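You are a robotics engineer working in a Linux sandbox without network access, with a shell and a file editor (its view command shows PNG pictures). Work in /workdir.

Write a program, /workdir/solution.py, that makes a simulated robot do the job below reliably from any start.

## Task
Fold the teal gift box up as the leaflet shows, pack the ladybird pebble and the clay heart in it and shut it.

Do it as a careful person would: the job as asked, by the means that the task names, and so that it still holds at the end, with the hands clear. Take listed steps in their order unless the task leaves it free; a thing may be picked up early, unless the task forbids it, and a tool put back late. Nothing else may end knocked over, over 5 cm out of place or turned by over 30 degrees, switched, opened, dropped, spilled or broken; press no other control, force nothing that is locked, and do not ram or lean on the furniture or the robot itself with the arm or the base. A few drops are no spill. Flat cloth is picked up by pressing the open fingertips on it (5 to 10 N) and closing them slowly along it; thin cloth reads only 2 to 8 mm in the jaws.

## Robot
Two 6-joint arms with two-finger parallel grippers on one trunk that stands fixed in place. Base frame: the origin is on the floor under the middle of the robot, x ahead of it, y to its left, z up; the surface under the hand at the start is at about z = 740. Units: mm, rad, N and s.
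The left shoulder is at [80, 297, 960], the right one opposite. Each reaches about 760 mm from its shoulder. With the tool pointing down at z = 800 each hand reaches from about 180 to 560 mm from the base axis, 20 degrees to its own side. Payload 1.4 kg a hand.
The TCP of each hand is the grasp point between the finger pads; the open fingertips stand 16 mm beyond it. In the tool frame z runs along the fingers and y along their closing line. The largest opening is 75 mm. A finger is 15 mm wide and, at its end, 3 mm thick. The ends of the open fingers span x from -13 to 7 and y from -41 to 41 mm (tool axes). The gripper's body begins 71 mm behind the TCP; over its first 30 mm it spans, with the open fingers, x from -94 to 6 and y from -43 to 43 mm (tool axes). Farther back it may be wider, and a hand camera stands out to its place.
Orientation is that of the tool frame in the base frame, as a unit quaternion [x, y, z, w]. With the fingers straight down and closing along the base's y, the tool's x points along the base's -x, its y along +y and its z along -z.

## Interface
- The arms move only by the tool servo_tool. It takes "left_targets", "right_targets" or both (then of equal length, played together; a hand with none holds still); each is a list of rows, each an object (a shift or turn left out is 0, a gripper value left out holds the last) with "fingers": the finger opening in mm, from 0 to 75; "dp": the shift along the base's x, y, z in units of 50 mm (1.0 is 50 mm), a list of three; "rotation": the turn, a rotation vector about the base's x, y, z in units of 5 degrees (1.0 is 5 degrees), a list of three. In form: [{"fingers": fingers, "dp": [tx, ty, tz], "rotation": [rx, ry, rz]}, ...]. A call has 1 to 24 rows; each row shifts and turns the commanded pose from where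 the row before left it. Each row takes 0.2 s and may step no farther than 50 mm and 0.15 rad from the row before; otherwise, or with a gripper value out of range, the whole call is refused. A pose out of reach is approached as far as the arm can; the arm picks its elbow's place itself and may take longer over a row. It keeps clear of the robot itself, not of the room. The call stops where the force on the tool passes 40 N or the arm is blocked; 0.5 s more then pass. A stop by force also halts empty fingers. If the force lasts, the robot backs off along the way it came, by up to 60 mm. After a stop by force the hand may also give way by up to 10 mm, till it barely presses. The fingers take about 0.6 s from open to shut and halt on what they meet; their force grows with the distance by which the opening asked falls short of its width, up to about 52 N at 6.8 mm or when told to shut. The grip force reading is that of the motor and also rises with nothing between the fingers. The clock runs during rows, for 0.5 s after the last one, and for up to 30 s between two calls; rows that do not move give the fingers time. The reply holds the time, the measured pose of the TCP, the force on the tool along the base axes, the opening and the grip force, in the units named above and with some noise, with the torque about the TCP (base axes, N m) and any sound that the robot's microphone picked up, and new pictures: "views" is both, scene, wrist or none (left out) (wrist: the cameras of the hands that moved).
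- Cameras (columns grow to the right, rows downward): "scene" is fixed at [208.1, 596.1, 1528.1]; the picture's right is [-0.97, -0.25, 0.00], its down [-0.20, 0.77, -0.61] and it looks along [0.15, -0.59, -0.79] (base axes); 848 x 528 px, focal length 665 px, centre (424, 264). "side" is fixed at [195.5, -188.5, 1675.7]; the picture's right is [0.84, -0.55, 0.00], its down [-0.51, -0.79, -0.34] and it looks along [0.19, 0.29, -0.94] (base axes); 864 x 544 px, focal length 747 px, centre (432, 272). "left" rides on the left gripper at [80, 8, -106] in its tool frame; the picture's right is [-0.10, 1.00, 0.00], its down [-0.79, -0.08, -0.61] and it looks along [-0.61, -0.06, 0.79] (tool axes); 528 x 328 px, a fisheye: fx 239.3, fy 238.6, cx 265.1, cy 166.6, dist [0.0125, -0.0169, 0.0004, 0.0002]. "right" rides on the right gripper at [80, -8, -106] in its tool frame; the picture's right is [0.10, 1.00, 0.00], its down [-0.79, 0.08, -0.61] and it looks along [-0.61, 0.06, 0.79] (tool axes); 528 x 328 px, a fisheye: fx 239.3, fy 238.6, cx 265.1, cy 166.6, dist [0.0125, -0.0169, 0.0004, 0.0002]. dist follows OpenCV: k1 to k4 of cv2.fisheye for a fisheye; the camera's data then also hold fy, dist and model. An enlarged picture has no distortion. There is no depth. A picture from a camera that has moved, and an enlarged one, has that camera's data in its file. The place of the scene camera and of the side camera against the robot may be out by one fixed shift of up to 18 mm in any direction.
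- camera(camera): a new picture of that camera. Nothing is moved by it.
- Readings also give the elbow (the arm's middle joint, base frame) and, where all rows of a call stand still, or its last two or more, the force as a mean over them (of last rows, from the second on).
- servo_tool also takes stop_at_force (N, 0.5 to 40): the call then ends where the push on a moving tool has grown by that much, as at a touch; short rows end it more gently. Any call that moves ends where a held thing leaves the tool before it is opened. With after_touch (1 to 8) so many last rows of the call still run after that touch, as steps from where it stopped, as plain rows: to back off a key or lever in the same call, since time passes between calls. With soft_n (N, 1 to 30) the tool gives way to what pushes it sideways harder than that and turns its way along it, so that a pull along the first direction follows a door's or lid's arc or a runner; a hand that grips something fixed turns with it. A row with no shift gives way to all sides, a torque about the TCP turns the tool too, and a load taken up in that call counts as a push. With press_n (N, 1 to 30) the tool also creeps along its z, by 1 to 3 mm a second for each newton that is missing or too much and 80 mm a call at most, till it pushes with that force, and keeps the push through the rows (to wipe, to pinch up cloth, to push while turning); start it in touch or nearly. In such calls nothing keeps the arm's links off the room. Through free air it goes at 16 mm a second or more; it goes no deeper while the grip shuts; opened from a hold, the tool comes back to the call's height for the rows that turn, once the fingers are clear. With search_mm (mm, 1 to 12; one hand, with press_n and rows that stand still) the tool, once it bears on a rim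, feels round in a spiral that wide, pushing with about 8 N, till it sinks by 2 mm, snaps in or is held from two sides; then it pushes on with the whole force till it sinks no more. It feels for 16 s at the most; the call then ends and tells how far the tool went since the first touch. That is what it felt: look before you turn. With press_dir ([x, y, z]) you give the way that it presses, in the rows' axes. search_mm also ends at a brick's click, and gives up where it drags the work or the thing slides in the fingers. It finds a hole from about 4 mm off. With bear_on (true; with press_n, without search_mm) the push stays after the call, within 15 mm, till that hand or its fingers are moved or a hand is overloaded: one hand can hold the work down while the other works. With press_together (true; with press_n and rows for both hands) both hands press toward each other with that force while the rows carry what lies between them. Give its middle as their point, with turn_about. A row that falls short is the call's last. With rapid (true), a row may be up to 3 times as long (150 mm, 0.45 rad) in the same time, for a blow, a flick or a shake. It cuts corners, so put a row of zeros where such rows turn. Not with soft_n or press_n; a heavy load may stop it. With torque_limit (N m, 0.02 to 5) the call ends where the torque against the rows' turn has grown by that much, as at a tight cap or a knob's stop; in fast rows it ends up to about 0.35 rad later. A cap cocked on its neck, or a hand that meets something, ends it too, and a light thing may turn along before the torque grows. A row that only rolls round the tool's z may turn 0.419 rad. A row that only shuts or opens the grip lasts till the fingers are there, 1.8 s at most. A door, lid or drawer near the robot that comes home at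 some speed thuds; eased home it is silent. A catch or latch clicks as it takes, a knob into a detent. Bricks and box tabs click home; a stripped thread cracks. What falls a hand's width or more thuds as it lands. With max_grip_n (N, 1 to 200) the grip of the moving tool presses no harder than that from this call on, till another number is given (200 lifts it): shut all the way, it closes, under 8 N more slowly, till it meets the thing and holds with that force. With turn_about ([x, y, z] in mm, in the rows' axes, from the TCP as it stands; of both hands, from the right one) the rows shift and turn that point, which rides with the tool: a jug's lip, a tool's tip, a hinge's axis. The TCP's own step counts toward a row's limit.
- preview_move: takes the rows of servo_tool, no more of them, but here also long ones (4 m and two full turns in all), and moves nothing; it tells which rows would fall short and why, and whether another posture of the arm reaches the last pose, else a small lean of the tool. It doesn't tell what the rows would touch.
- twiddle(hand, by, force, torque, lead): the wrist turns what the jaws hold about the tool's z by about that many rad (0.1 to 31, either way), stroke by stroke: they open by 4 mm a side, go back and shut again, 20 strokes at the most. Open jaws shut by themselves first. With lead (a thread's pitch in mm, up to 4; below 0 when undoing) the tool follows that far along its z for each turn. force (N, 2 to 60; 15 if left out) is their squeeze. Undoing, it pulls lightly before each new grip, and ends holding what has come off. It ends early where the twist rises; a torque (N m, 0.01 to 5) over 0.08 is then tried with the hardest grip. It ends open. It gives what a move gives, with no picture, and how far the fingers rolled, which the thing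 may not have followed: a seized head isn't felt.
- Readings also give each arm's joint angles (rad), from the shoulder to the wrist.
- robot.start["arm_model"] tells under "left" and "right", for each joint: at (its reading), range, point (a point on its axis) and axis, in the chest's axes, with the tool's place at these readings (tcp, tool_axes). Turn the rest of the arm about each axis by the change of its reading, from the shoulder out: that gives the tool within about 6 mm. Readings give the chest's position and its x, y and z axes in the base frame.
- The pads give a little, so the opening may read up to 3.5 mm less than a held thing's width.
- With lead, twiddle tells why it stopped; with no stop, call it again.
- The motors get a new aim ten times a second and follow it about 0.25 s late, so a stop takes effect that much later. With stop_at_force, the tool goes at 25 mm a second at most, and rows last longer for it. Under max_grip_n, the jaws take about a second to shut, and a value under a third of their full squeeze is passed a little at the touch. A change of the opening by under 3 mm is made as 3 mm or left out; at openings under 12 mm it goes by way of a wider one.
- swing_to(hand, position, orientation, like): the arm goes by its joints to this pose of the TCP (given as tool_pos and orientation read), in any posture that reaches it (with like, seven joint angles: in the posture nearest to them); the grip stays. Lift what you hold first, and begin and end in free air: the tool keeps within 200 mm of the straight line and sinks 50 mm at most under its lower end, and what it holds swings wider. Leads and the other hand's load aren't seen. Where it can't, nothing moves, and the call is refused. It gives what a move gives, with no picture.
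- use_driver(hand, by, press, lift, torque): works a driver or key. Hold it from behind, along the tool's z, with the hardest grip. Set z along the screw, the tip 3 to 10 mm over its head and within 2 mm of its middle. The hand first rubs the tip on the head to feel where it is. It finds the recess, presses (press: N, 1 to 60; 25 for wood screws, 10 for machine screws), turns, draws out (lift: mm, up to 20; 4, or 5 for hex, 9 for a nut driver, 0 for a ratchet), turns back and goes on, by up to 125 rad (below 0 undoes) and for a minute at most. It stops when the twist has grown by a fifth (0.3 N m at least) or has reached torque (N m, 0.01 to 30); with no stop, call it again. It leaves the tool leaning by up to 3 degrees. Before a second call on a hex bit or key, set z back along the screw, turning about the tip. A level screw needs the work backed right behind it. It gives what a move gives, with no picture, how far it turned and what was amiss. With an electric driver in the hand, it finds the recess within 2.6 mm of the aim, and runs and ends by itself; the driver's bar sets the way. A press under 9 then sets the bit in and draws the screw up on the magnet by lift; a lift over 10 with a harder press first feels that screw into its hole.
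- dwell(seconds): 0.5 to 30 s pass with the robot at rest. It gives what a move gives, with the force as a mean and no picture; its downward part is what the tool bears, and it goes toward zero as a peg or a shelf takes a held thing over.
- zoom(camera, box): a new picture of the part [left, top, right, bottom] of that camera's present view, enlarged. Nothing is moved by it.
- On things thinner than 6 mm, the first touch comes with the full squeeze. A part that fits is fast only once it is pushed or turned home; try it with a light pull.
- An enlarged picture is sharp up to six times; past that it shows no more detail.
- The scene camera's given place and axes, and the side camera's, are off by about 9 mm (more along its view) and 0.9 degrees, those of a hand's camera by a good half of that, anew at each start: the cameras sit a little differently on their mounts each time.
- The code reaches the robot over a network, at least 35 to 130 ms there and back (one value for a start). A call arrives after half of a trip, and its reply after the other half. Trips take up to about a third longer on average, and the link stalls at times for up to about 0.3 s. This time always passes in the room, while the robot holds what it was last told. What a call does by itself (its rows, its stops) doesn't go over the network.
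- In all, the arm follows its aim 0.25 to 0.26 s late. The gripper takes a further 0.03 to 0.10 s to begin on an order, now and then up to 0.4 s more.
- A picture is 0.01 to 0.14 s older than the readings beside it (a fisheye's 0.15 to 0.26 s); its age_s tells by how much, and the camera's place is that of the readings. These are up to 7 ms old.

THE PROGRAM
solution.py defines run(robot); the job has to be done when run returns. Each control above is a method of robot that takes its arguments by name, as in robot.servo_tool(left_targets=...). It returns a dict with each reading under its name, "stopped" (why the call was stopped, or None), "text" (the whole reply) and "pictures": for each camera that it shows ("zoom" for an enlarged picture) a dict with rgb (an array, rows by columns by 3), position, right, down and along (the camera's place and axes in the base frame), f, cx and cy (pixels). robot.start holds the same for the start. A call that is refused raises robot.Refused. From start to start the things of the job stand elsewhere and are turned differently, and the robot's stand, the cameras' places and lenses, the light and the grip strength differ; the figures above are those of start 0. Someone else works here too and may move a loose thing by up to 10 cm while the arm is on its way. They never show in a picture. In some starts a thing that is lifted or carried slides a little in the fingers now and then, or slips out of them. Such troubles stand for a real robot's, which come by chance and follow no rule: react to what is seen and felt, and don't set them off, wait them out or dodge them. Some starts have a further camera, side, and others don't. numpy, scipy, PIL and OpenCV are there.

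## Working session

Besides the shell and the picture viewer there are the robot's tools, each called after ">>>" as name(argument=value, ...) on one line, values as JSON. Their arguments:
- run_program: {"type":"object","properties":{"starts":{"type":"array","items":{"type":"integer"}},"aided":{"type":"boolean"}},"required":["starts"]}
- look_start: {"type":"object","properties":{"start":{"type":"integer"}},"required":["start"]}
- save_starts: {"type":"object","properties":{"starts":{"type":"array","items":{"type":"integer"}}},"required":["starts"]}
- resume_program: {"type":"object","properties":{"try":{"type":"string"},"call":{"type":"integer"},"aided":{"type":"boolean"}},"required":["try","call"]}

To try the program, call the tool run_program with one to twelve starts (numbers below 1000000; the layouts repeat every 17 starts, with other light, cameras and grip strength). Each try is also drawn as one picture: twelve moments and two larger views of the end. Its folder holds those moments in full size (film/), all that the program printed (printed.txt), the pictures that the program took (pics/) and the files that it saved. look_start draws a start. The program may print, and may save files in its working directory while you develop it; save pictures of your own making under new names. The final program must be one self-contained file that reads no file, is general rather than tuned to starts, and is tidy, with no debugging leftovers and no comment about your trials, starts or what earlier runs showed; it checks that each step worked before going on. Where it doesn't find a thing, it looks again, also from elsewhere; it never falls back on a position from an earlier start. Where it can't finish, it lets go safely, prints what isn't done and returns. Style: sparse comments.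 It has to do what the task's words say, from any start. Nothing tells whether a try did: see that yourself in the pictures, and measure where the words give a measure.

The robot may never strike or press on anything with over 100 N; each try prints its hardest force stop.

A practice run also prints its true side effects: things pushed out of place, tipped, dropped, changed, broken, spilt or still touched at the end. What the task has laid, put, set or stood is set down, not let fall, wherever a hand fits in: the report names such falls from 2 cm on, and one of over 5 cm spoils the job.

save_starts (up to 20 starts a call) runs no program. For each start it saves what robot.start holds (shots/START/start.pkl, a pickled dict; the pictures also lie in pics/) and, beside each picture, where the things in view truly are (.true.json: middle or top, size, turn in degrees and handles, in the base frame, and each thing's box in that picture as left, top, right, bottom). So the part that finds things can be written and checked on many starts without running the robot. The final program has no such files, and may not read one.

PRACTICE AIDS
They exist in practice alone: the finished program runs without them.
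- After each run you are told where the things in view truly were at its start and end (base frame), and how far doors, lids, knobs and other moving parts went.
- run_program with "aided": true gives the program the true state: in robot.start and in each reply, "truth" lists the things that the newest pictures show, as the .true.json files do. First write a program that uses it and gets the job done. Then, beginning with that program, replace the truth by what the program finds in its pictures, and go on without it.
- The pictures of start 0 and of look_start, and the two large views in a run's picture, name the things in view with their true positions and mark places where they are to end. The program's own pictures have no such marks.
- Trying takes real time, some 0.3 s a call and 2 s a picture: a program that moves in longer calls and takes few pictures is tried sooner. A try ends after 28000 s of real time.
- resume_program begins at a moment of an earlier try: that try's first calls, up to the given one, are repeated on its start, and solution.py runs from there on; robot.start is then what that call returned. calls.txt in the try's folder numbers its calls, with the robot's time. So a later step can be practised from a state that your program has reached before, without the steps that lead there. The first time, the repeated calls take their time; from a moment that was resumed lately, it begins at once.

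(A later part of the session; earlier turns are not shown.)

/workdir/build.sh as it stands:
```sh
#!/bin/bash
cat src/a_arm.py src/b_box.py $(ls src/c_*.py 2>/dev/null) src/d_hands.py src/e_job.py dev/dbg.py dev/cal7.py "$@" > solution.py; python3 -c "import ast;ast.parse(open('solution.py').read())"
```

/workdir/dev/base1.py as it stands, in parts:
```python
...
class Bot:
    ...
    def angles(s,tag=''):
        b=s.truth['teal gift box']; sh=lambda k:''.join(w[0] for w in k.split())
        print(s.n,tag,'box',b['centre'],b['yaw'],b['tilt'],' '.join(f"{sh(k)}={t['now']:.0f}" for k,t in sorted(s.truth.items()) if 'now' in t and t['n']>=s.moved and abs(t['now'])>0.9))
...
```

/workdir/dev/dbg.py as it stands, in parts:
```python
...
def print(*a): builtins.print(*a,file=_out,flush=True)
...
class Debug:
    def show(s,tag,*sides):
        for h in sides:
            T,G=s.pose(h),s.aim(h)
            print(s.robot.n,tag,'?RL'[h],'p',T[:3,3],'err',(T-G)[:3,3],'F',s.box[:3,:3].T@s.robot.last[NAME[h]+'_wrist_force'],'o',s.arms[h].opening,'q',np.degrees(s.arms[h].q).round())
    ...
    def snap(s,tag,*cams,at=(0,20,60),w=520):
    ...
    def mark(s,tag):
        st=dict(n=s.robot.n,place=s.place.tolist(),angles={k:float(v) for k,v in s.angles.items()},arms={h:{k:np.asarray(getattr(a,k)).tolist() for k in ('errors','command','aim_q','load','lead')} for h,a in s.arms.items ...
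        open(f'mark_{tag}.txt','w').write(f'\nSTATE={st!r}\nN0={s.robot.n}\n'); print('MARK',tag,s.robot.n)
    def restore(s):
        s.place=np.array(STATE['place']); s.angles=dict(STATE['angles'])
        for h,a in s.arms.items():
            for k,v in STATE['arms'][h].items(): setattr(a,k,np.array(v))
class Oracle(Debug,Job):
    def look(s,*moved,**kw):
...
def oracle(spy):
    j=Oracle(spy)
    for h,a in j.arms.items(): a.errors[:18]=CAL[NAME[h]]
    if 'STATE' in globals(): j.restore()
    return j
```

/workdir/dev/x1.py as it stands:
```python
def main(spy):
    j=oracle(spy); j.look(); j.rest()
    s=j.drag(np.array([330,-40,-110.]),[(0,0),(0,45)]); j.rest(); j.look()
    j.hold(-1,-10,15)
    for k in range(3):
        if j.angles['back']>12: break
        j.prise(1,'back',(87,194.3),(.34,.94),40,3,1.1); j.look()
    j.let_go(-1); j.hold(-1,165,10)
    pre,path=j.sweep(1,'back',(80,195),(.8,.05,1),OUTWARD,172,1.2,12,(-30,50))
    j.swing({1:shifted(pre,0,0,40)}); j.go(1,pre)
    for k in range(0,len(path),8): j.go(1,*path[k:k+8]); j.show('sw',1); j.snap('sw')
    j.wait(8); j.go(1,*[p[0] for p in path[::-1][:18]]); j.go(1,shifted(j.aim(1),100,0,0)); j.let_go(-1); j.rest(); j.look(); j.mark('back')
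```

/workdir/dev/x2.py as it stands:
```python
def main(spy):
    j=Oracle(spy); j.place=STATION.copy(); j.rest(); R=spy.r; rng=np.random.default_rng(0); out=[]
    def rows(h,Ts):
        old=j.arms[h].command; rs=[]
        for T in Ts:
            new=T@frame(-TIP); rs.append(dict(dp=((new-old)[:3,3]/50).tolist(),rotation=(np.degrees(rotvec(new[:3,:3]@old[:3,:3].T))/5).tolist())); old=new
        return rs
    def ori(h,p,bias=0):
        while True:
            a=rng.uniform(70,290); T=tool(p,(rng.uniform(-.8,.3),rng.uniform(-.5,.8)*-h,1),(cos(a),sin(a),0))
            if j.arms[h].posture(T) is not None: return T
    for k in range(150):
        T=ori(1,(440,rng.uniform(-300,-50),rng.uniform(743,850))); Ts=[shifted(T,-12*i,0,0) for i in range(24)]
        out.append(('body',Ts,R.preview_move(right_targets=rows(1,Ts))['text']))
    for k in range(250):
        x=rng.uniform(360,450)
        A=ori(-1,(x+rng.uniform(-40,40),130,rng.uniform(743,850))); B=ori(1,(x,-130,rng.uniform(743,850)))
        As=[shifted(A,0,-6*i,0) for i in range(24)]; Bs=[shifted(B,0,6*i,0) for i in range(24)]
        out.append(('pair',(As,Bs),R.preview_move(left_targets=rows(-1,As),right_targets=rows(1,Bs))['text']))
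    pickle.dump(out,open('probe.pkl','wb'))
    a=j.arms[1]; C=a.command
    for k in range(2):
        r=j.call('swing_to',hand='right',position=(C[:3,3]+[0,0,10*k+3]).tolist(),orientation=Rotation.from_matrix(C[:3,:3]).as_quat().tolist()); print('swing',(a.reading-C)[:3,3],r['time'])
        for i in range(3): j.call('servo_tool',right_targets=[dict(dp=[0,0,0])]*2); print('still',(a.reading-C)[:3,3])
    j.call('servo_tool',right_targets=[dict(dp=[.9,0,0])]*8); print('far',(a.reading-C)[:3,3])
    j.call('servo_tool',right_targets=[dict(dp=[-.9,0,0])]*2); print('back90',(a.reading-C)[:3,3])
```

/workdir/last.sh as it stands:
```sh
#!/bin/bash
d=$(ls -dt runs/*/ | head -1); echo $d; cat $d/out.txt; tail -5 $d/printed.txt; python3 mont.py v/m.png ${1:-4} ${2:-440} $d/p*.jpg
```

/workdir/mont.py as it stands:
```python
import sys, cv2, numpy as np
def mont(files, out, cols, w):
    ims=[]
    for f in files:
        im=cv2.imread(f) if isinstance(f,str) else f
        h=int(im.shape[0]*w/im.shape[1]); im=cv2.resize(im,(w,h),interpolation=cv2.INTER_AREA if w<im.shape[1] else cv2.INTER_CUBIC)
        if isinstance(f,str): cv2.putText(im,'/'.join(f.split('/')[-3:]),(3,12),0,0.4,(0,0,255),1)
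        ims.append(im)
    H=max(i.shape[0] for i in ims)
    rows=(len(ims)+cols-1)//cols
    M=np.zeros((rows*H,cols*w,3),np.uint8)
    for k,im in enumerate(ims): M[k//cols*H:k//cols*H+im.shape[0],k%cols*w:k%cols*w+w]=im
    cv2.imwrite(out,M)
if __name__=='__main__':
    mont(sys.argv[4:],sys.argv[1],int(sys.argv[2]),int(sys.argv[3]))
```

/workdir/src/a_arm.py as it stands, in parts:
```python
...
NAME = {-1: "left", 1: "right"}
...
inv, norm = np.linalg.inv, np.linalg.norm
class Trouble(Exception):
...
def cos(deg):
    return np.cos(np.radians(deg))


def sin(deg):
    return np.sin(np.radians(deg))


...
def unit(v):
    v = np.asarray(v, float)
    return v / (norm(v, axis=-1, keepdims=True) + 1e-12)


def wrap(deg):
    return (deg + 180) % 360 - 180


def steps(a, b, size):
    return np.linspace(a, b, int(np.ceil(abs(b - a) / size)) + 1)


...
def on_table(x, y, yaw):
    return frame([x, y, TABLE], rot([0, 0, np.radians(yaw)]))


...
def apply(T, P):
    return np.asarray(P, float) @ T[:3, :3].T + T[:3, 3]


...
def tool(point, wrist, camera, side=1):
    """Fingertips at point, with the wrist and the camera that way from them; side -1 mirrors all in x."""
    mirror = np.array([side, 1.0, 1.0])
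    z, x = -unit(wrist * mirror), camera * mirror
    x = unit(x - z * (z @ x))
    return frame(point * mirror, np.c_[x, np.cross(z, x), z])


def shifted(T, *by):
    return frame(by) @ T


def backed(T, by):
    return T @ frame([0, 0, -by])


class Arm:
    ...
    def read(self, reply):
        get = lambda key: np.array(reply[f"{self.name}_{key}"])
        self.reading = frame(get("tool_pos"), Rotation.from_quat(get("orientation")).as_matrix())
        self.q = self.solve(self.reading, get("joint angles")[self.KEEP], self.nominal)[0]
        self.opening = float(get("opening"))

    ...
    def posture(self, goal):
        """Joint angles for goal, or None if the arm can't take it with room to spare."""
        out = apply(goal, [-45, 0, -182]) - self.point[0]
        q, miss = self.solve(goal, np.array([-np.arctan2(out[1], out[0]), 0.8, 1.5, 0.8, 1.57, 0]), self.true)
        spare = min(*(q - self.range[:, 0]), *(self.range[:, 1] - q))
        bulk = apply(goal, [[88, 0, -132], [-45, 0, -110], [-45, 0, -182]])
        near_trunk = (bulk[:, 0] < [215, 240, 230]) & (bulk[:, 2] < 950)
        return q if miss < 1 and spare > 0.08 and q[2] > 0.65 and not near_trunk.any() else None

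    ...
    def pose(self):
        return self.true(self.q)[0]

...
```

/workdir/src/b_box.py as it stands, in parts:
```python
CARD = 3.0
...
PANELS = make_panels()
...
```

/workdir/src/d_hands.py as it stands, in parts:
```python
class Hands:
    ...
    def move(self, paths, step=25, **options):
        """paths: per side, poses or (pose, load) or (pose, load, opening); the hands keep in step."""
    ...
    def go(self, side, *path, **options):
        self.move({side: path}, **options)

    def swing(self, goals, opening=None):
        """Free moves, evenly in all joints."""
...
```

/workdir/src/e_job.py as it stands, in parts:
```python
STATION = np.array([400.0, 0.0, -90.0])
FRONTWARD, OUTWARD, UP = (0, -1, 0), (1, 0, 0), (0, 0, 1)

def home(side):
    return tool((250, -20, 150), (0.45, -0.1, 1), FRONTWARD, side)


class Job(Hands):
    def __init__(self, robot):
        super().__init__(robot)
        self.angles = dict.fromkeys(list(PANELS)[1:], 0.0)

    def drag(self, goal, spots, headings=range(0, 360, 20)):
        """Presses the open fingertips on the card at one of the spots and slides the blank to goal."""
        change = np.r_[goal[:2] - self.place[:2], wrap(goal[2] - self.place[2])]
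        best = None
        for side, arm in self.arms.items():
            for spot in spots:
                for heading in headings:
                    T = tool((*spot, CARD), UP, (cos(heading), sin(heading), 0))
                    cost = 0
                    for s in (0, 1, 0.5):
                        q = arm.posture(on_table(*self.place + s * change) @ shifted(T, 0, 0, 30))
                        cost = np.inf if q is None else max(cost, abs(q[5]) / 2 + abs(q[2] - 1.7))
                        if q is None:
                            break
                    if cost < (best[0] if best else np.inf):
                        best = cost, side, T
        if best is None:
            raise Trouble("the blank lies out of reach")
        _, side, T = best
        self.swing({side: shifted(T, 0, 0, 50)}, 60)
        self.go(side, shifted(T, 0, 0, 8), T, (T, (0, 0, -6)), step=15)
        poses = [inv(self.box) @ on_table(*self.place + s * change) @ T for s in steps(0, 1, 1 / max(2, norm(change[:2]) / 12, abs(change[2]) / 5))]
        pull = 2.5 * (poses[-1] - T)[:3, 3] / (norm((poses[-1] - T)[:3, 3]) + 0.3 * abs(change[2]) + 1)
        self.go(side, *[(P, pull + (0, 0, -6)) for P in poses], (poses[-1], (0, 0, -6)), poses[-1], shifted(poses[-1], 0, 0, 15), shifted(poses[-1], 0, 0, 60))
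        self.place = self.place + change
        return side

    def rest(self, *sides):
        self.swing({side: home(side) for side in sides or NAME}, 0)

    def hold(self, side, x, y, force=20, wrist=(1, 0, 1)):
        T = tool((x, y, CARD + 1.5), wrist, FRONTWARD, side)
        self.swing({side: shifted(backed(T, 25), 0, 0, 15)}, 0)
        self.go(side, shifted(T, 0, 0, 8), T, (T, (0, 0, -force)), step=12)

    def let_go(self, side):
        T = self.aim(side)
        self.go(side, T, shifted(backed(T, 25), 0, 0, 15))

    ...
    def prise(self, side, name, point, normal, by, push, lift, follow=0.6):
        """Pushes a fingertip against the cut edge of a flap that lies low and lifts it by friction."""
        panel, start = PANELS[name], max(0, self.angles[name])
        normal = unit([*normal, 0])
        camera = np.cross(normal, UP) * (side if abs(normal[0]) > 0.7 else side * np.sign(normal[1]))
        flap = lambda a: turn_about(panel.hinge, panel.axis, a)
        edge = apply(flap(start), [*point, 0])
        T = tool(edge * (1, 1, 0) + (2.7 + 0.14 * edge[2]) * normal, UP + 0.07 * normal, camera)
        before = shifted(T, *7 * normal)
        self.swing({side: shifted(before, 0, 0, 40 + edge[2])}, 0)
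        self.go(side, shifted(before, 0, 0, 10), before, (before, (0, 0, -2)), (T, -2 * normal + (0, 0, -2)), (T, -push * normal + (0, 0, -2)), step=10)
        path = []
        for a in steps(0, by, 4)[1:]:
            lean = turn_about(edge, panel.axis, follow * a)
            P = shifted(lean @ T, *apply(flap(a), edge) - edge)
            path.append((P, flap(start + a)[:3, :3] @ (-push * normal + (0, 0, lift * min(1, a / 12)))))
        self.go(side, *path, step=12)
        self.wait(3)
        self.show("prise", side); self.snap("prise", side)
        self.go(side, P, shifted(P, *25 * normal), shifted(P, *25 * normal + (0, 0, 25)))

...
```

```bash
cd /workdir && python3 -c "
import pickle,numpy as np
np.set_printoptions(precision=2,suppress=True,linewidth=200)
L=pickle.load(open('runs/018_start7/log.pkl','rb'))
for l in L[5:]: r=l['r']; print(l['n'],r['right_tool_pos'],r['right_orientation'],np.degrees(r['right_joint angles']))
"; python3 mont.py v/m.png 3 560 $(ls runs/018_start7/film/* | tail -3)
```

```text
6 [309.6, -261.2, 898.9] [0.028, 0.979, 0.187, 0.076] [ -5.5    0.69   0.   124.68  46.93  67.9   -0.69]
7 [364.3, 4.0, 812.9] [-0.406, 0.913, -0.004, 0.027] [45.78 50.02  0.   70.99 56.32 91.62 -2.18]
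8 [364.1, 3.1, 759.1] [-0.405, 0.914, -0.006, 0.026] [45.78 54.89  0.   74.89 47.73 91.79 -2.01]
9 [331.1, -31.7, 817.7] [-0.304, 0.952, -0.008, 0.025] [44.58 39.08  0.   89.32 49.5  92.07  9.11]
10 [237.0, -272.3, 905.2] [0.094, 0.979, 0.162, 0.075] [ -9.63 -17.19   0.   137.8   51.91  70.82   2.58]
```

View /workdir/v/m.png

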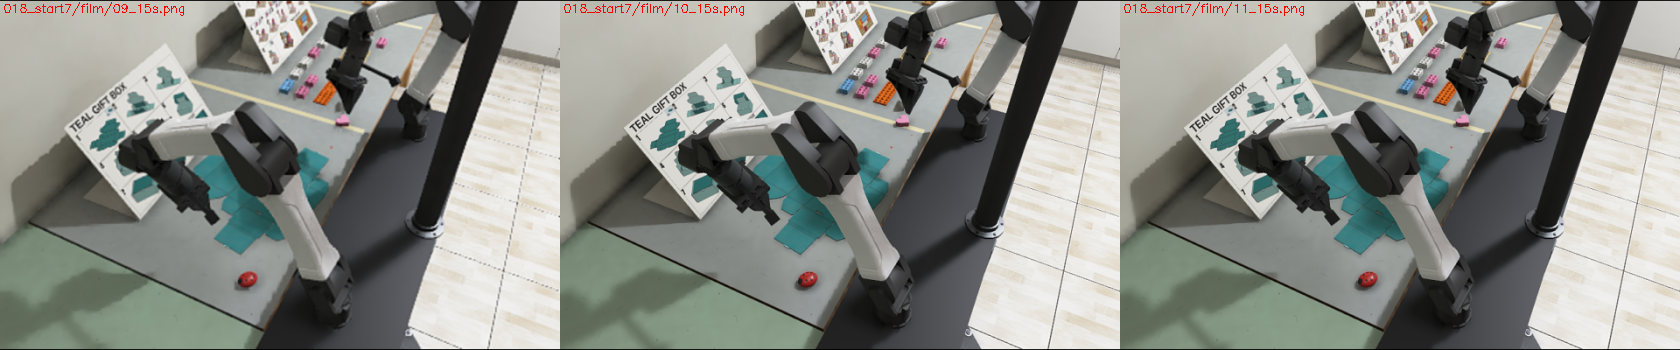

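```bash
cd /workdir && python3 - <<'EOF'
import re
def sub(f,a,b):
    s=open(f).read(); assert a in s,a; open(f,'w').write(s.replace(a,b))
sub('src/a_arm.py',"""        return q if miss < 1 and spare > 0.08 and q[2] > 0.65 and not near_trunk.any() else None""",
"""        cramped = near_trunk.any() or norm((bulk[0] - self.point[0])[:2]) < 120
        return q if miss < 1 and spare > 0.08 and q[2] > 0.65 and not cramped else None""")
sub('src/e_job.py',"""    return tool((250, -20, 150), (0.45, -0.1, 1), FRONTWARD, side)""","""    return on_table(*STATION) @ tool((240, -20, 150), (0.45, -0.1, 1), FRONTWARD, side)""")
sub('src/e_job.py',"{side: home(side) for","{side: inv(self.box) @ home(side) for")
sub('src/e_job.py',"""        self.go(side, *[(P, pull + (0, 0, -6)) for P in poses], (poses[-1], (0, 0, -6)), poses[-1],""",
"""        self.show("pressed", side)
        self.go(side, *[(P, pull + (0, 0, -6)) for P in poses])
        for _ in range(4):
            self.show("dragged", side); self.snap("drag", side)
            miss = (poses[-1] - self.pose(side))[:3, 3] * (1, 1, 0)
            if norm(miss) < 5:
                break
            pull = pull + 0.2 * miss
            self.go(side, (poses[-1], pull + (0, 0, -6)))
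        poses.append(shifted(poses[-1], *-miss))
        self.go(side, (poses[-1], (0, 0, -6)), poses[-1],""")
sub('dev/dbg.py',"    if 'STATE' in globals(): j.restore()","    j.place=STATION.copy()\n    if 'STATE' in globals(): j.restore()")
EOF
cat > ed.py <<'EOF'
def sub(f,a,b,n=1):
    s=open(f).read(); assert s.count(a)==n or (n==0 and a in s),(s.count(a),a); open(f,'w').write(s.replace(a,b))
def cut(f,a,b,new):
    s=open(f).read(); i=s.index(a); j=s.index(b,i+1) if b else len(s); open(f,'w').write(s[:i]+new+s[j:])
EOF
./build.sh dev/x1.py
```

```text
(no output)
```

>>> run_program(starts=[7], aided=true)

```text
start 7: the program ran to its end; ended at 25 s after 25 calls; force stops 0; side effects: gift box is still touched; picture: runs/020_start7/film.png
truly, at the start (base frame, mm): teal gift box middle [364.0, -8.0, 741.0], turned -98.0 degrees; ladybird pebble middle [286.0, 249.0, 751.0], turned -126.0 degrees; teal gift box inside top [368.0, -8.0, 743.0], turned -98.0 degrees; clay heart middle [290.0, -398.0, 748.0], turned -104.0 degrees; teal gift box right inner wall middle [340.0, -187.0, 741.0], turned to -0.0 degrees (shut 90.0, open 0.0); teal gift box right wall top middle [345.0, -154.0, 741.0], turned to -0.0 degrees (shut 90.0, open 0.0); teal gift box right outer wall middle [349.0, -121.0, 741.0], turned to -0.0 degrees (shut 90.0, open 0.0); teal gift box right back ear middle [428.0, -118.0, 741.0], turned to 0.0 degrees (shut 90.0, open 0.0); teal gift box right lid wing middle [507.0, -122.0, 741.0], turned to 0.0 degrees (shut 90.0, open 0.0); teal gift box right front ear middle [273.0, -98.0, 741.0], turned to -0.0 degrees (shut 90.0, open 0.0); teal gift box left front ear middle [300.0, 103.0, 741.0], turned to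 -0.0 degrees (shut 90.0, open 0.0); teal gift box front wall middle [286.0, 3.0, 741.0], turned to 0.0 degrees (shut 90.0, open 0.0); teal gift box back wall middle [443.0, -18.0, 741.0], turned to -0.0 degrees (shut 90.0, open 0.0); teal gift box left outer wall middle [379.0, 105.0, 741.0], turned to -0.0 degrees (shut 90.0, open 0.0); teal gift box left wall top middle [384.0, 139.0, 741.0], turned to -0.0 degrees (shut 90.0, open 0.0); teal gift box lid middle [520.0, -28.0, 741.0], turned to -0.0 degrees (shut 90.0, open 0.0)
truly, at the end (base frame, mm): teal gift box middle [337.0, -32.0, 741.0], turned -99.0 degrees; ladybird pebble middle [286.0, 249.0, 751.0], turned -126.0 degrees; teal gift box inside top [341.0, -32.0, 743.0], turned -99.0 degrees; clay heart middle [290.0, -398.0, 748.0], turned -104.0 degrees; teal gift box back wall middle [416.0, -44.0, 742.0], turned to 0.0 degrees (shut 90.0, open 0.0); teal gift box front wall middle [259.0, -19.0, 742.0], turned to 0.0 degrees (shut 90.0, open 0.0); teal gift box left outer wall middle [354.0, 81.0, 742.0], turned to 0.0 degrees (shut 90.0, open 0.0); teal gift box left back ear middle [430.0, 56.0, 742.0], turned to 0.0 degrees (shut 90.0, open 0.0); teal gift box right outer wall middle [319.0, -144.0, 742.0], turned to 0.0 degrees (shut 90.0, open 0.0); teal gift box right back ear middle [398.0, -144.0, 742.0], turned to 0.0 degrees (shut 90.0, open 0.0); teal gift box left front ear middle [275.0, 80.0, 742.0], turned to 0.0 degrees (shut 90.0, open 0.0); teal gift box lid middle [492.0, -56.0, 742.0], turned to 0.0 degrees (shut 90.0, open 0.0); teal gift box right front ear middle [244.0, -120.0, 742.0], turned to 0.0 degrees (shut 90.0, open 0.0); teal gift box left wall top middle [360.0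, 114.0, 742.0], turned to 0.0 degrees (shut 90.0, open 0.0); teal gift box right wall top middle [314.0, -178.0, 742.0], turned to 0.0 degrees (shut 90.0, open 0.0); teal gift box left lid wing middle [507.0, 37.0, 742.0], turned to 0.0 degrees (shut 90.0, open 0.0)
truly, parts that move: teal gift box right inner wall turns from 90 (shut) to 0 (open) degrees: -0 at the start, -0 to -0 on the way, 0 at the end; teal gift box right wall top turns from 90 (shut) to 0 (open) degrees: -0 at the start, -0 to -0 on the way, 0 at the end; teal gift box right outer wall turns from 90 (shut) to 0 (open) degrees: -0 at the start, -0 to -0 on the way, 0 at the end; teal gift box right back ear turns from 90 (shut) to 0 (open) degrees: 0 at the start, 0 to 0 on the way, 0 at the end; teal gift box right lid wing turns from 90 (shut) to 0 (open) degrees: 0 at the start, 0 to 0 on the way, 0 at the end; teal gift box right front ear turns from 90 (shut) to 0 (open) degrees: -0 at the start, -0 to -0 on the way, 0 at the end; teal gift box left front ear turns from 90 (shut) to 0 (open) degrees: -0 at the start, -0 to -0 on the way, 0 at the end; teal gift box front wall turns from 90 (shut) to 0 (open) degrees: 0 at the start, 0 to 0 on the way, 0 at the end
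```

```bash
cd /workdir && ./last.sh 4 440
```

```text
runs/020_start7/
5 t=1 look [364.0, -8.0, 741.0] -98.0 0 
8 pressed R p [-0.9 -0.1  2.3] err [-0.9 -0.1 -0.7] F [ 1.9 -2.5  7.4] o 59.7 q [46. 55. 75. 48. 92. -2.]
9 dragged R p [ 31.5 -24.6   3. ] err [-5.1  4.9 -0. ] F [-5.  4.  6.] o 59.8 q [45. 45. 93. 38. 92.  9.]
10 t=11 drag [345.0, -25.0, 741.0] -99.0 0 
11 dragged R p [ 42.5 -34.4   2.8] err [ 5.9 -4.8 -0.2] F [-1.1  0.2  7.2] o 59.8 q [45. 45. 94. 40. 92. 10.]
12 t=11 drag [337.0, -31.0, 741.0] -99.0 0 
13 dragged R p [ 43.1 -34.7   2.8] err [ 6.5 -5.2 -0.2] F [-0.9  0.3  5.3] o 59.8 q [45. 45. 94. 40. 92. 10.]
14 t=12 drag [337.0, -32.0, 741.0] -99.0 0 
15 dragged R p [ 42.1 -33.4   2.7] err [ 5.5 -3.9 -0.3] F [-0.4 -0.3  6.1] o 59.8 q [45. 45. 94. 39. 92.  9.]
16 t=13 drag [337.0, -32.0, 741.0] -99.0 0 
23 t=19 look [337.0, -32.0, 741.0] -99.0 0 
TROUBLE the right arm can't reach [ 524. -152.  780.]
```

```bash
cd /workdir && cat > dev/x2.py <<'EOF'
def main(spy):
    j=oracle(spy); j.look(); j.rest(); j.place=np.array([364.,-8,0])
    def st(tag):
        global old
        spy.camera(camera='right'); b=spy.truth['teal gift box']; T=j.pose(1)
        new=np.array([*T[:2,3],np.degrees(np.arctan2(-T[1,0],-T[0,0])),*b['centre'][:2],b['yaw']])
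        if tag: print(tag,'hand',(new-old)[:3],'box',(new-old)[3:],'z %.1f roll %.1f pitch %.1f'%(T[2,3],np.degrees(T[2,1]),np.degrees(T[2,0])),spy.last['right_wrist_force'],spy.last['right_moment'])
        old=new
    P=lambda x,y,a,z=3:tool((x,y,z),UP,(cos(220+a),sin(220+a),0))
    for o,N,v in ((75,6,3),(75,12,3),(75,12,12),(75,22,4),(0,6,4)):
        j.swing({1:P(0,0,0,40)},o); j.go(1,P(0,0,0,10),P(0,0,0),(P(0,0,0),(0,0,-N)),step=10); st('')
        c=np.zeros(3)
        for g in ((-30,-25,0),(0,0,0),(25,-30,0),(0,0,0),(0,0,25),(0,0,0)):
            g=np.array(g,float); F=.4*N*unit([*(g-c)[:2],0])+(0,0,-N)
            j.go(1,*[(P(*(c+s*(g-c))),F) for s in steps(0,1,v/40)]); c=g; st(f'o{o} N{N} v{v}')
        j.go(1,P(0,0,0),P(0,0,0,40))
EOF
./build.sh dev/x2.py
```

```text
(no output)
```

>>> run_program(starts=[7], aided=true)

```text
start 7: the program ran to its end; ended at 121 s after 86 calls; force stops 0; side effects: none; picture: runs/021_start7/film.png
truly, at the start (base frame, mm): teal gift box middle [364.0, -8.0, 741.0], turned -98.0 degrees; ladybird pebble middle [286.0, 249.0, 751.0], turned -126.0 degrees; teal gift box inside top [368.0, -8.0, 743.0], turned -98.0 degrees; clay heart middle [290.0, -398.0, 748.0], turned -104.0 degrees; teal gift box right inner wall middle [340.0, -187.0, 741.0], turned to -0.0 degrees (shut 90.0, open 0.0); teal gift box right wall top middle [345.0, -154.0, 741.0], turned to -0.0 degrees (shut 90.0, open 0.0); teal gift box right outer wall middle [349.0, -121.0, 741.0], turned to -0.0 degrees (shut 90.0, open 0.0); teal gift box right back ear middle [428.0, -118.0, 741.0], turned to 0.0 degrees (shut 90.0, open 0.0); teal gift box right lid wing middle [507.0, -122.0, 741.0], turned to 0.0 degrees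 (shut 90.0, open 0.0); teal gift box right front ear middle [273.0, -98.0, 741.0], turned to -0.0 degrees (shut 90.0, open 0.0); teal gift box left front ear middle [300.0, 103.0, 741.0], turned to -0.0 degrees (shut 90.0, open 0.0); teal gift box front wall middle [286.0, 3.0, 741.0], turned to 0.0 degrees (shut 90.0, open 0.0); teal gift box back wall middle [443.0, -18.0, 741.0], turned to -0.0 degrees (shut 90.0, open 0.0); teal gift box left outer wall middle [379.0, 105.0, 741.0], turned to -0.0 degrees (shut 90.0, open 0.0); teal gift box left wall top middle [384.0, 139.0, 741.0], turned to -0.0 degrees (shut 90.0, open 0.0); teal gift box lid middle [520.0, -28.0, 741.0], turned to -0.0 degrees (shut 90.0, open 0.0)
truly, at the end (base frame, mm): teal gift box middle [361.0, -8.0, 741.0], turned -98.0 degrees; ladybird pebble middle [286.0, 249.0, 751.0], turned -126.0 degrees; teal gift box inside top [365.0, -9.0, 743.0], turned -98.0 degrees; clay heart middle [290.0, -398.0, 748.0], turned -104.0 degrees; teal gift box back wall middle [440.0, -20.0, 741.0], turned to -0.0 degrees (shut 90.0, open 0.0); teal gift box front wall middle [283.0, 3.0, 742.0], turned to 0.1 degrees (shut 90.0, open 0.0); teal gift box left outer wall middle [377.0, 104.0, 742.0], turned to 0.0 degrees (shut 90.0, open 0.0); teal gift box right outer wall middle [345.0, -121.0, 742.0], turned to 0.0 degrees (shut 90.0, open 0.0); teal gift box left back ear middle [453.0, 81.0, 742.0], turned to 0.1 degrees (shut 90.0, open 0.0); teal gift box right back ear middle [424.0, -120.0, 742.0], turned to 0.0 degrees (shut 90.0, open 0.0); teal gift box left front ear middle [298.0, 103.0, 742.0], turned to 0.0 degrees (shut 90.0, open 0.0); teal gift box right front ear middle [270.0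, -98.0, 742.0], turned to 0.1 degrees (shut 90.0, open 0.0); teal gift box left wall top middle [382.0, 138.0, 742.0], turned to 0.0 degrees (shut 90.0, open 0.0); teal gift box right wall top middle [341.0, -155.0, 742.0], turned to 0.0 degrees (shut 90.0, open 0.0); teal gift box lid middle [517.0, -31.0, 742.0], turned to 0.0 degrees (shut 90.0, open 0.0); teal gift box left inner wall middle [387.0, 171.0, 742.0], turned to 0.0 degrees (shut 90.0, open 0.0)
truly, parts that move: teal gift box right inner wall turns from 90 (shut) to 0 (open) degrees: -0 at the start, -0 to -0 on the way, -0 at the end; teal gift box right wall top turns from 90 (shut) to 0 (open) degrees: -0 at the start, -0 to -0 on the way, 0 at the end; teal gift box right outer wall turns from 90 (shut) to 0 (open) degrees: -0 at the start, -0 to 0.2 on the way, 0 at the end; teal gift box right back ear turns from 90 (shut) to 0 (open) degrees: 0 at the start, 0 to 0.1 on the way, 0 at the end; teal gift box right lid wing turns from 90 (shut) to 0 (open) degrees: 0 at the start, 0 to 0 on the way, 0 at the end; teal gift box right front ear turns from 90 (shut) to 0 (open) degrees: -0 at the start, -0 to 0.1 on the way, 0.1 at the end; teal gift box left front ear turns from 90 (shut) to 0 (open) degrees: -0 at the start, -0 to -0 on the way, 0 at the end; teal gift box front wall turns from 90 (shut) to 0 (open) degrees: 0 at the start, 0 to 0.1 on the way, 0.1 at the end
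```

```bash
cd /workdir && ./last.sh 4 440
```

```text
runs/021_start7/
5 t=1 look [364.0, -8.0, 741.0] -98.0 0 
o75 N6 v3 hand [-26.5 -22.6  -0.1] box [-20. -18.   1.] z 3.0 roll 0.1 pitch -0.8 [7.5, 4.9, 5.3] [0.1, 0.16, -0.03]
o75 N6 v3 hand [28.4 21.7  0.1] box [19. 18. -1.] z 2.6 roll -0.1 pitch -0.4 [-5.5, -3.6, 5.7] [-0.18, 0.01, -0.02]
o75 N6 v3 hand [ 24.3 -28.6   0.4] box [ 12. -18.   1.] z 2.5 roll -0.3 pitch -0.6 [-0.3, 4.3, 5.6] [0.07, 0.15, -0.03]
o75 N6 v3 hand [-25.7  29.6  -0.4] box [-15.  16.   0.] z 2.3 roll 0.2 pitch -0.1 [-2.6, -6.6, 7.0] [-0.08, -0.06, 0.05]
o75 N6 v3 hand [ 2.2  1.3 24.4] box [0. 0. 0.] z 2.6 roll -0.1 pitch -0.9 [-0.5, -2.5, 5.2] [0.08, 0.18, -0.09]
o75 N6 v3 hand [ -6.7  -8.3 -23.2] box [0. 1. 0.] z 2.7 roll -0.2 pitch 1.7 [0.6, -0.9, 5.3] [0.16, 0.11, 0.16]
o75 N12 v3 hand [-29.  -22.1   0.4] box [-24. -22.   0.] z 1.8 roll 0.2 pitch -0.7 [4.2, 5.1, 13.1] [0.0, 0.11, 0.09]
o75 N12 v3 hand [31.2 22.3  0. ] box [23. 21. -1.] z 1.5 roll -0.3 pitch -0.5 [-9.8, -8.3, 12.4] [-0.09, 0.1, -0.06]
o75 N12 v3 hand [ 24.4 -29.6  -0.1] box [ 18. -20.   0.] z 1.3 roll -0.4 pitch -0.4 [-4.8, 3.1, 15.9] [0.02, 0.19, -0.06]
o75 N12 v3 hand [-24.6  32.   -0.1] box [-19.  22.   1.] z 1.5 roll 0.3 pitch -0.5 [0.5, -6.7, 13.1] [-0.25, -0.1, 0.07]
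o75 N12 v3 hand [-2.1 -2.2 22.7] box [-1.  0.  0.] z 1.8 roll 0.1 pitch -0.3 [1.9, 2.7, 13.2] [-0.12, 0.22, -0.38]
o75 N12 v3 hand [ -6.6  -9.2 -20.8] box [0. 0. 0.] z 1.7 roll -0.3 pitch 2.6 [0.8, 0.6, 13.3] [0.29, 0.2, 0.25]
o75 N12 v12 hand [-28.6 -21.7  -0.1] box [-21. -18.   0.] z 2.0 roll 0.2 pitch -0.6 [7.3, 4.6, 13.0] [0.31, 0.36, -0.13]
o75 N12 v12 hand [29.9 21.6  0.2] box [20. 19.  0.] z 1.6 roll -0.3 pitch -0.3 [-9.0, -7.5, 12.8] [-0.09, 0.02, -0.07]
o75 N12 v12 hand [ 22.4 -26.5   0.4] box [ 17. -18.  -1.] z 1.3 roll -0.4 pitch -0.7 [-5.0, 2.7, 12.7] [0.0, 0.13, -0.05]
o75 N12 v12 hand [-22.5  29.8  -0.3] box [-14.  16.   0.] z 1.6 roll 0.4 pitch -0.4 [3.0, -4.8, 10.5] [-0.24, -0.12, 0.04]
o75 N12 v12 hand [-1.9 -1.5 23.2] box [-1.  0.  2.] z 1.7 roll 0.1 pitch -0.5 [2.2, 1.4, 12.2] [0.0, 0.26, -0.3]
o75 N12 v12 hand [ -3.4  -4.4 -21.1] box [ 1.  2. -1.] z 1.5 roll -0.1 pitch 1.2 [-3.0, -4.2, 11.2] [0.13, 0.2, 0.29]
o75 N22 v4 hand [-32.6 -24.2  -0. ] box [-25. -23.   0.] z -0.8 roll 0.4 pitch 0.2 [7.6, 6.9, 21.0] [0.06, 0.05, 0.03]
o75 N22 v4 hand [34.  21.6 -0.1] box [21. 18.  0.] z 0.3 roll -0.4 pitch -0.1 [-8.7, -7.6, 23.2] [-0.1, 0.42, -0.05]
o75 N22 v4 hand [ 21.5 -26.7   0.4] box [ 21. -19.  -1.] z -0.3 roll -0.6 pitch -0.0 [-4.6, 8.9, 24.2] [0.17, 0.72, -0.07]
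o75 N22 v4 hand [-19.5  30.9  -0.7] box [-14.  19.   0.] z -0.2 roll 0.7 pitch -0.6 [5.8, -7.8, 21.5] [-0.2, 0.0, 0.0]
o75 N22 v4 hand [ 1.7  4.9 22. ] box [-1.  1.  0.] z 0.1 roll 0.3 pitch -2.2 [2.6, 2.2, 21.0] [-0.08, 0.5, -0.5]
o75 N22 v4 hand [ -4.7 -11.  -19.2] box [1. 0. 0.] z -0.1 roll -0.2 pitch 0.8 [1.1, -1.7, 21.7] [0.35, 0.46, 0.34]
o0 N6 v4 hand [-27.3 -20.1   0.2] box [-21. -16.   1.] z 3.0 roll 0.0 pitch -1.0 [4.6, 4.0, 5.4] [-0.07, 0.12, 0.03]
o0 N6 v4 hand [27.4 20.6 -0. ] box [21. 19. -1.] z 2.3 roll -0.4 pitch -0.1 [-7.5, -7.4, 7.2] [-0.02, 0.01, -0.07]
o0 N6 v4 hand [ 21.1 -25.9   0.1] box [ 15. -18.   0.] z 2.5 roll 0.4 pitch -0.0 [-1.8, 3.1, 6.3] [0.11, 0.12, -0.07]
o0 N6 v4 hand [-22.2  27.5  -0.2] box [-15.  18.   0.] z 2.3 roll 0.1 pitch -0.2 [-0.3, -5.1, 4.3] [-0.09, 0.0, 0.03]
o0 N6 v4 hand [ 1.7 -1.3 24.8] box [-1.  0.  0.] z 2.4 roll -0.3 pitch 0.1 [1.5, 0.7, 5.6] [-0.08, 0.04, -0.07]
o0 N6 v4 hand [ -0.1  -0.9 -24. ] box [0. 0. 0.] z 2.6 roll -0.9 pitch 0.2 [2.3, 3.0, 6.8] [-0.06, 0.02, 0.08]
```

```bash
cd /workdir
python3 - <<'EOF'
from ed import *
cut('src/e_job.py','    def drag(','    def rest(','''    def stroke(self, change, spots):
        """Finds two spots and ways to hold the hands for sliding the blank by change."""
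        places = [on_table(*self.place + s * change) for s in steps(0, 1, 1 / max(2, norm(change[:2]) / 14 + abs(change[2]) / 6))]
        tracks = [np.array([apply(B, [*spot, CARD + 1]) for B in places]) for spot in spots]
        tracks = [t for t in tracks if t[:, 0].min() > max(self.near_edge + 25, 250)]
        pairs = [(l, r) for l in tracks for r in tracks if (l - r)[:, 1].min() > 130 and norm(l[0] - r[0]) > 190]
        strain = lambda t, side: np.max(norm(t[:, :2] - (420, -170 * side), axis=1)) ** 2
        for pair in sorted(pairs, key=lambda p: strain(p[0], -1) + strain(p[1], 1))[:12]:
            paths = {}
            for side, track in zip(NAME, pair):
                for wrist, camera in (((-0.1, -0.35 * side, 1), (-0.3, -side, 0)), ((-0.35, -0.3 * side, 1), (-1, -0.7 * side, 0))):
                    path = [tool(p, wrist, camera) for p in track]
                    if all(self.arms[side].posture(shifted(path[i], 0, 0, 30)) is not None for i in (0, len(path) // 2, -1)):
                        paths[side] = [inv(self.box) @ T for T in path]
                        break
            if len(paths) == 2:
                return paths

    def slide(self, goal, spots):
        """Presses both hands' tips on the flat card and slides it toward goal."""
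        whole = np.r_[goal[:2] - self.place[:2], wrap(goal[2] - self.place[2])]
        for parts in range(int(abs(whole[2]) / 70) + 1, 9):
            change = whole / (1, 1, parts)
            paths = self.stroke(change, spots)
            if paths:
                break
        else:
            raise Trouble("the blank lies out of reach")
        press = np.array([0, 0, -7.0])
        self.swing({side: shifted(p[0], 0, 0, 45) for side, p in paths.items()}, 0)
        self.move({side: [shifted(p[0], 0, 0, 8), p[0], (p[0], press)] for side, p in paths.items()}, step=15)
        for side, p in paths.items():
            ways = [unit((B - A)[:3, 3]) for A, B in zip(p, p[1:])]
            p = [(shifted(T, *4 * way), press + 3.2 * way) for T, way in zip(p[1:], ways)]
            paths[side] = p + [p[-1], p[-1][0], shifted(p[-1][0], 0, 0, 12), shifted(p[-1][0], 0, 0, 50)]
        self.move(paths)
        self.place = self.place + change

''')
sub('src/e_job.py',"        self.angles = dict.fromkeys(list(PANELS)[1:], 0.0)\n","        self.angles = dict.fromkeys(list(PANELS)[1:], 0.0)\n        self.near_edge = 190\n")
sub('src/e_job.py',"\n\ndef home(side):","""LOW_SPOTS = [(side * x, y) for side in NAME for x, y in ((180, -10), (115, -15), (100, -78), (40, -85))]
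SPOTS = LOW_SPOTS + [(side * x, y) for side in NAME for x, y in ((100, 78), (98, 163), (30, 232))]


def home(side):""")
cut('src/e_job.py','    def hold(','    def let_go','''    def hold(self, side, x, y, force=20, lean=1.0):
        T = inv(self.box) @ tool(apply(self.box, (side * x, y, CARD + 1.5)), (0, -lean * side, 1), (-1, 0, 0))
        self.swing({side: shifted(backed(T, 25), 0, 0, 15)}, 0)
        self.go(side, shifted(T, 0, 0, 8), T, (T, (0, 0, -force)), step=12)

''')
sub('src/e_job.py',"UP + 0.07 * normal","UP + 0.03 * normal")
sub('dev/x1.py',"s=j.drag(np.array([330,-40,-110.]),[(0,0),(0,45)]); j.rest(); j.look()","j.slide(np.array([330,-50,-118.]),SPOTS); j.rest(); j.look()")
EOF
./build.sh dev/x1.py
```

```text
(no output)
```

>>> run_program(starts=[7], aided=true)

```text
start 7: the program ran to its end; ended at 104 s after 70 calls; force stops 0; side effects: none; picture: runs/022_start7/film.png
truly, at the start (base frame, mm): teal gift box middle [364.0, -8.0, 741.0], turned -98.0 degrees; ladybird pebble middle [286.0, 249.0, 751.0], turned -126.0 degrees; teal gift box inside top [368.0, -8.0, 743.0], turned -98.0 degrees; clay heart middle [290.0, -398.0, 748.0], turned -104.0 degrees; teal gift box right inner wall middle [340.0, -187.0, 741.0], turned to -0.0 degrees (shut 90.0, open 0.0); teal gift box right wall top middle [345.0, -154.0, 741.0], turned to -0.0 degrees (shut 90.0, open 0.0); teal gift box right outer wall middle [349.0, -121.0, 741.0], turned to -0.0 degrees (shut 90.0, open 0.0); teal gift box right back ear middle [428.0, -118.0, 741.0], turned to 0.0 degrees (shut 90.0, open 0.0); teal gift box right lid wing middle [507.0, -122.0, 741.0], turned to 0.0 degrees (shut 90.0, open 0.0); teal gift box right front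 ear middle [273.0, -98.0, 741.0], turned to -0.0 degrees (shut 90.0, open 0.0); teal gift box left front ear middle [300.0, 103.0, 741.0], turned to -0.0 degrees (shut 90.0, open 0.0); teal gift box front wall middle [286.0, 3.0, 741.0], turned to 0.0 degrees (shut 90.0, open 0.0); teal gift box back wall middle [443.0, -18.0, 741.0], turned to -0.0 degrees (shut 90.0, open 0.0); teal gift box left outer wall middle [379.0, 105.0, 741.0], turned to -0.0 degrees (shut 90.0, open 0.0); teal gift box left wall top middle [384.0, 139.0, 741.0], turned to -0.0 degrees (shut 90.0, open 0.0); teal gift box lid middle [520.0, -28.0, 741.0], turned to -0.0 degrees (shut 90.0, open 0.0)
truly, at the end (base frame, mm): teal gift box middle [341.0, -45.0, 742.0], turned -113.0 degrees; ladybird pebble middle [286.0, 249.0, 751.0], turned -126.0 degrees; teal gift box inside top [345.0, -47.0, 743.0], turned -113.0 degrees; clay heart middle [290.0, -398.0, 748.0], turned -104.0 degrees; teal gift box right back ear middle [372.0, -169.0, 742.0], turned to 0.0 degrees (shut 90.0, open 0.0); teal gift box right lid wing middle [448.0, -194.0, 742.0], turned to 0.6 degrees (shut 90.0, open 0.0); teal gift box right inner wall middle [269.0, -211.0, 742.0], turned to -0.0 degrees (shut 90.0, open 0.0); teal gift box right wall top middle [282.0, -181.0, 742.0], turned to -0.0 degrees (shut 90.0, open 0.0); teal gift box right outer wall middle [296.0, -150.0, 742.0], turned to 0.0 degrees (shut 90.0, open 0.0); teal gift box left inner wall middle [413.0, 120.0, 741.0], turned to 0.2 degrees (shut 90.0, open 0.0); teal gift box left wall top middle [400.0, 90.0, 742.0], turned to -0.2 degrees (shut 90.0, open 0.0); teal gift box back wall middle [414.0, -77.0, 742.0], turned to 0.6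 degrees (shut 90.0, open 0.0); teal gift box lid middle [486.0, -108.0, 742.0], turned to -1.0 degrees (shut 90.0, open 0.0); teal gift box left front ear middle [310.0, 79.0, 742.0], turned to 0.0 degrees (shut 90.0, open 0.0); teal gift box left outer wall middle [387.0, 59.0, 742.0], turned to 0.0 degrees (shut 90.0, open 0.0); teal gift box tuck flap middle [554.0, -138.0, 742.0], turned to 0.5 degrees (shut 90.0, open 0.0)
truly, parts that move: teal gift box right inner wall turns from 90 (shut) to 0 (open) degrees: -0 at the start, -0 to -0 on the way, -0 at the end; teal gift box right wall top turns from 90 (shut) to 0 (open) degrees: -0 at the start, -0 to -0 on the way, -0 at the end; teal gift box right outer wall turns from 90 (shut) to 0 (open) degrees: -0 at the start, -0 to -0 on the way, 0 at the end; teal gift box right back ear turns from 90 (shut) to 0 (open) degrees: 0 at the start, 0 to 0 on the way, 0 at the end; teal gift box right lid wing turns from 90 (shut) to 0 (open) degrees: 0 at the start, 0 to 1.2 on the way, 0.6 at the end; teal gift box right front ear turns from 90 (shut) to 0 (open) degrees: -0 at the start, -0 to -0 on the way, 0 at the end; teal gift box left front ear turns from 90 (shut) to 0 (open) degrees: -0 at the start, -0 to -0 on the way, 0 at the end; teal gift box front wall turns from 90 (shut) to 0 (open) degrees: 0 at the start, 0 to 0 on the way, 0 at the end
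```

```bash
cd /workdir && ./last.sh 4 440
```

```text
runs/022_start7/
5 t=1 look [364.0, -8.0, 741.0] -98.0 0 
14 t=18 look [341.0, -45.0, 741.0] -113.0 0 
20 prise R p [ 86.5 143.5  81.6] err [ -1.5 -20.1 -13.2] F [-2.5  2.4 -0.7] o 0.0 q [ 28.  30. 102.  34. 105. -27.]
21 t=34 prise [341.0, -45.0, 741.0] -113.0 0 
26 t=37 look [341.0, -45.0, 741.0] -113.0 0 
30 prise R p [ 85.9 143.7  81.5] err [ -2.  -19.8 -13.2] F [-3.2  3.1 -0.5] o 0.0 q [ 28.  30. 101.  34. 105. -26.]
31 t=47 prise [341.0, -45.0, 741.0] -113.0 0 
36 t=50 look [341.0, -45.0, 741.0] -113.0 0 
40 prise R p [ 85.8 143.2  81.7] err [ -2.1 -20.3 -13. ] F [-3.1  2.6 -0.2] o 0.0 q [ 28.  30. 101.  34. 104. -26.]
41 t=61 prise [341.0, -45.0, 741.0] -113.0 0 
46 t=64 look [341.0, -45.0, 741.0] -113.0 0 
52 sw R p [ 79.9 162.7  75.4] err [-0.1 -4.5 -4.1] F [-2.3  6.5 -2. ] o 0.0 q [  8.  27. 110.  22.  57. -57.]
53 t=76 sw [341.0, -45.0, 742.0] -113.0 0 
54 sw R p [ 82.   65.7 128.8] err [ 2.  -9.6 -4.7] F [-1.4  4.2 -0.9] o 0.0 q [ 17.   5. 126.  24.  60. -47.]
55 t=78 sw [341.0, -45.0, 742.0] -113.0 0 
56 sw R p [ 76.6 -24.4  98.8] err [ 4.2 -8.3 -5.2] F [0.9 1.7 2.9] o 0.0 q [ 32.  -5. 145.   8.  67. -32.]
57 t=81 sw [341.0, -45.0, 742.0] -113.0 0 
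58 sw R p [ 56.9 -36.4  17. ] err [ 6.9 -4.1 -5.7] F [-0.6  1.7  2.2] o 0.0 q [ 38.  15. 150. -20.  71. -27.]
59 t=83 sw [341.0, -45.0, 742.0] -113.0 0 
60 sw R p [ 56.9 -37.8  10.5] err [ 6.9 -3.8 -4.3] F [2.2 1.  3.7] o 0.0 q [ 38.  17. 151. -22.  71. -26.]
61 t=84 sw [341.0, -45.0, 742.0] -113.0 0 
70 t=104 look [341.0, -45.0, 742.0] -113.0 0 
MARK back 70
```

```bash
cd /workdir && python3 - <<'EOF'
from ed import *
sub('dev/x1.py',"    j.hold(-1,-10,15)","    j.mark('slid'); j.hold(-1,-10,15)")
sub('dev/x1.py',"40,3,1.1); j.look()","35,(5,6.5,8)[k],1.1); j.look()\n    if j.angles['back']<3: return")
EOF
./build.sh dev/x1.py
```

```text
(no output)
```

>>> run_program(starts=[7], aided=true)

```text
start 7: the program ran to its end; ended at 82 s after 58 calls; force stops 1, the hardest at 48 N; side effects: gift box lid is still touched; gift box right dust is still touched; gift box left inner is still touched; picture: runs/023_start7/film.png
truly, at the start (base frame, mm): teal gift box middle [364.0, -8.0, 741.0], turned -98.0 degrees; ladybird pebble middle [286.0, 249.0, 751.0], turned -126.0 degrees; teal gift box inside top [368.0, -8.0, 743.0], turned -98.0 degrees; clay heart middle [290.0, -398.0, 748.0], turned -104.0 degrees; teal gift box right inner wall middle [340.0, -187.0, 741.0], turned to -0.0 degrees (shut 90.0, open 0.0); teal gift box right wall top middle [345.0, -154.0, 741.0], turned to -0.0 degrees (shut 90.0, open 0.0); teal gift box right outer wall middle [349.0, -121.0, 741.0], turned to -0.0 degrees (shut 90.0, open 0.0); teal gift box right back ear middle [428.0, -118.0, 741.0], turned to 0.0 degrees (shut 90.0, open 0.0); teal gift box right lid wing middle [507.0, -122.0, 741.0], turned to 0.0 degrees (shut 90.0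, open 0.0); teal gift box right front ear middle [273.0, -98.0, 741.0], turned to -0.0 degrees (shut 90.0, open 0.0); teal gift box left front ear middle [300.0, 103.0, 741.0], turned to -0.0 degrees (shut 90.0, open 0.0); teal gift box front wall middle [286.0, 3.0, 741.0], turned to 0.0 degrees (shut 90.0, open 0.0); teal gift box back wall middle [443.0, -18.0, 741.0], turned to -0.0 degrees (shut 90.0, open 0.0); teal gift box left outer wall middle [379.0, 105.0, 741.0], turned to -0.0 degrees (shut 90.0, open 0.0); teal gift box left wall top middle [384.0, 139.0, 741.0], turned to -0.0 degrees (shut 90.0, open 0.0); teal gift box lid middle [520.0, -28.0, 741.0], turned to -0.0 degrees (shut 90.0, open 0.0)
truly, at the end (base frame, mm): teal gift box middle [343.0, -42.0, 741.0], turned -114.0 degrees; ladybird pebble middle [286.0, 249.0, 751.0], turned -126.0 degrees; teal gift box inside top [346.0, -43.0, 743.0], turned -114.0 degrees; clay heart middle [290.0, -398.0, 748.0], turned -104.0 degrees; teal gift box left inner wall middle [415.0, 124.0, 742.0], turned to 0.3 degrees (shut 90.0, open 0.0); teal gift box right lid wing middle [265.0, -111.0, 765.0], turned to 1.5 degrees (shut 90.0, open 0.0); teal gift box left wall top middle [402.0, 94.0, 742.0], turned to -0.3 degrees (shut 90.0, open 0.0); teal gift box left outer wall middle [388.0, 63.0, 742.0], turned to 0.0 degrees (shut 90.0, open 0.0); teal gift box right front ear middle [231.0, -103.0, 742.0], turned to 0.0 degrees (shut 90.0, open 0.0); teal gift box right outer wall middle [297.0, -146.0, 742.0], turned to 0.0 degrees (shut 90.0, open 0.0); teal gift box right back ear middle [329.0, -146.0, 763.0], turned to -9.9 degrees (shut 90.0, open 0.0); teal gift box left back ear middle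 [409.0, 39.0, 763.0], turned to -9.9 degrees (shut 90.0, open 0.0); teal gift box lid middle [303.0, -24.0, 765.0], turned to 56.4 degrees (shut 90.0, open 0.0); teal gift box left lid wing middle [340.0, 62.0, 765.0], turned to 0.5 degrees (shut 90.0, open 0.0); teal gift box right wall top middle [283.0, -177.0, 742.0], turned to 0.0 degrees (shut 90.0, open 0.0); teal gift box front wall middle [270.0, -10.0, 742.0], turned to 0.0 degrees (shut 90.0, open 0.0)
truly, parts that move: teal gift box right inner wall turns from 90 (shut) to 0 (open) degrees: -0 at the start, -0 to -0 on the way, 0 at the end; teal gift box right wall top turns from 90 (shut) to 0 (open) degrees: -0 at the start, -0 to -0 on the way, 0 at the end; teal gift box right outer wall turns from 90 (shut) to 0 (open) degrees: -0 at the start, -0 to -0 on the way, 0 at the end; teal gift box right back ear turns from 90 (shut) to 0 (open) degrees: 0 at the start, -9.9 to 0 on the way, -9.9 at the end; teal gift box right lid wing turns from 90 (shut) to 0 (open) degrees: 0 at the start, 0 to 5.5 on the way, 1.5 at the end; teal gift box right front ear turns from 90 (shut) to 0 (open) degrees: -0 at the start, -0 to -0 on the way, 0 at the end; teal gift box left front ear turns from 90 (shut) to 0 (open) degrees: -0 at the start, -0 to 1.4 on the way, 1.4 at the end; teal gift box front wall turns from 90 (shut) to 0 (open) degrees: 0 at the start, 0 to 0.1 on the way, 0 at the end
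```

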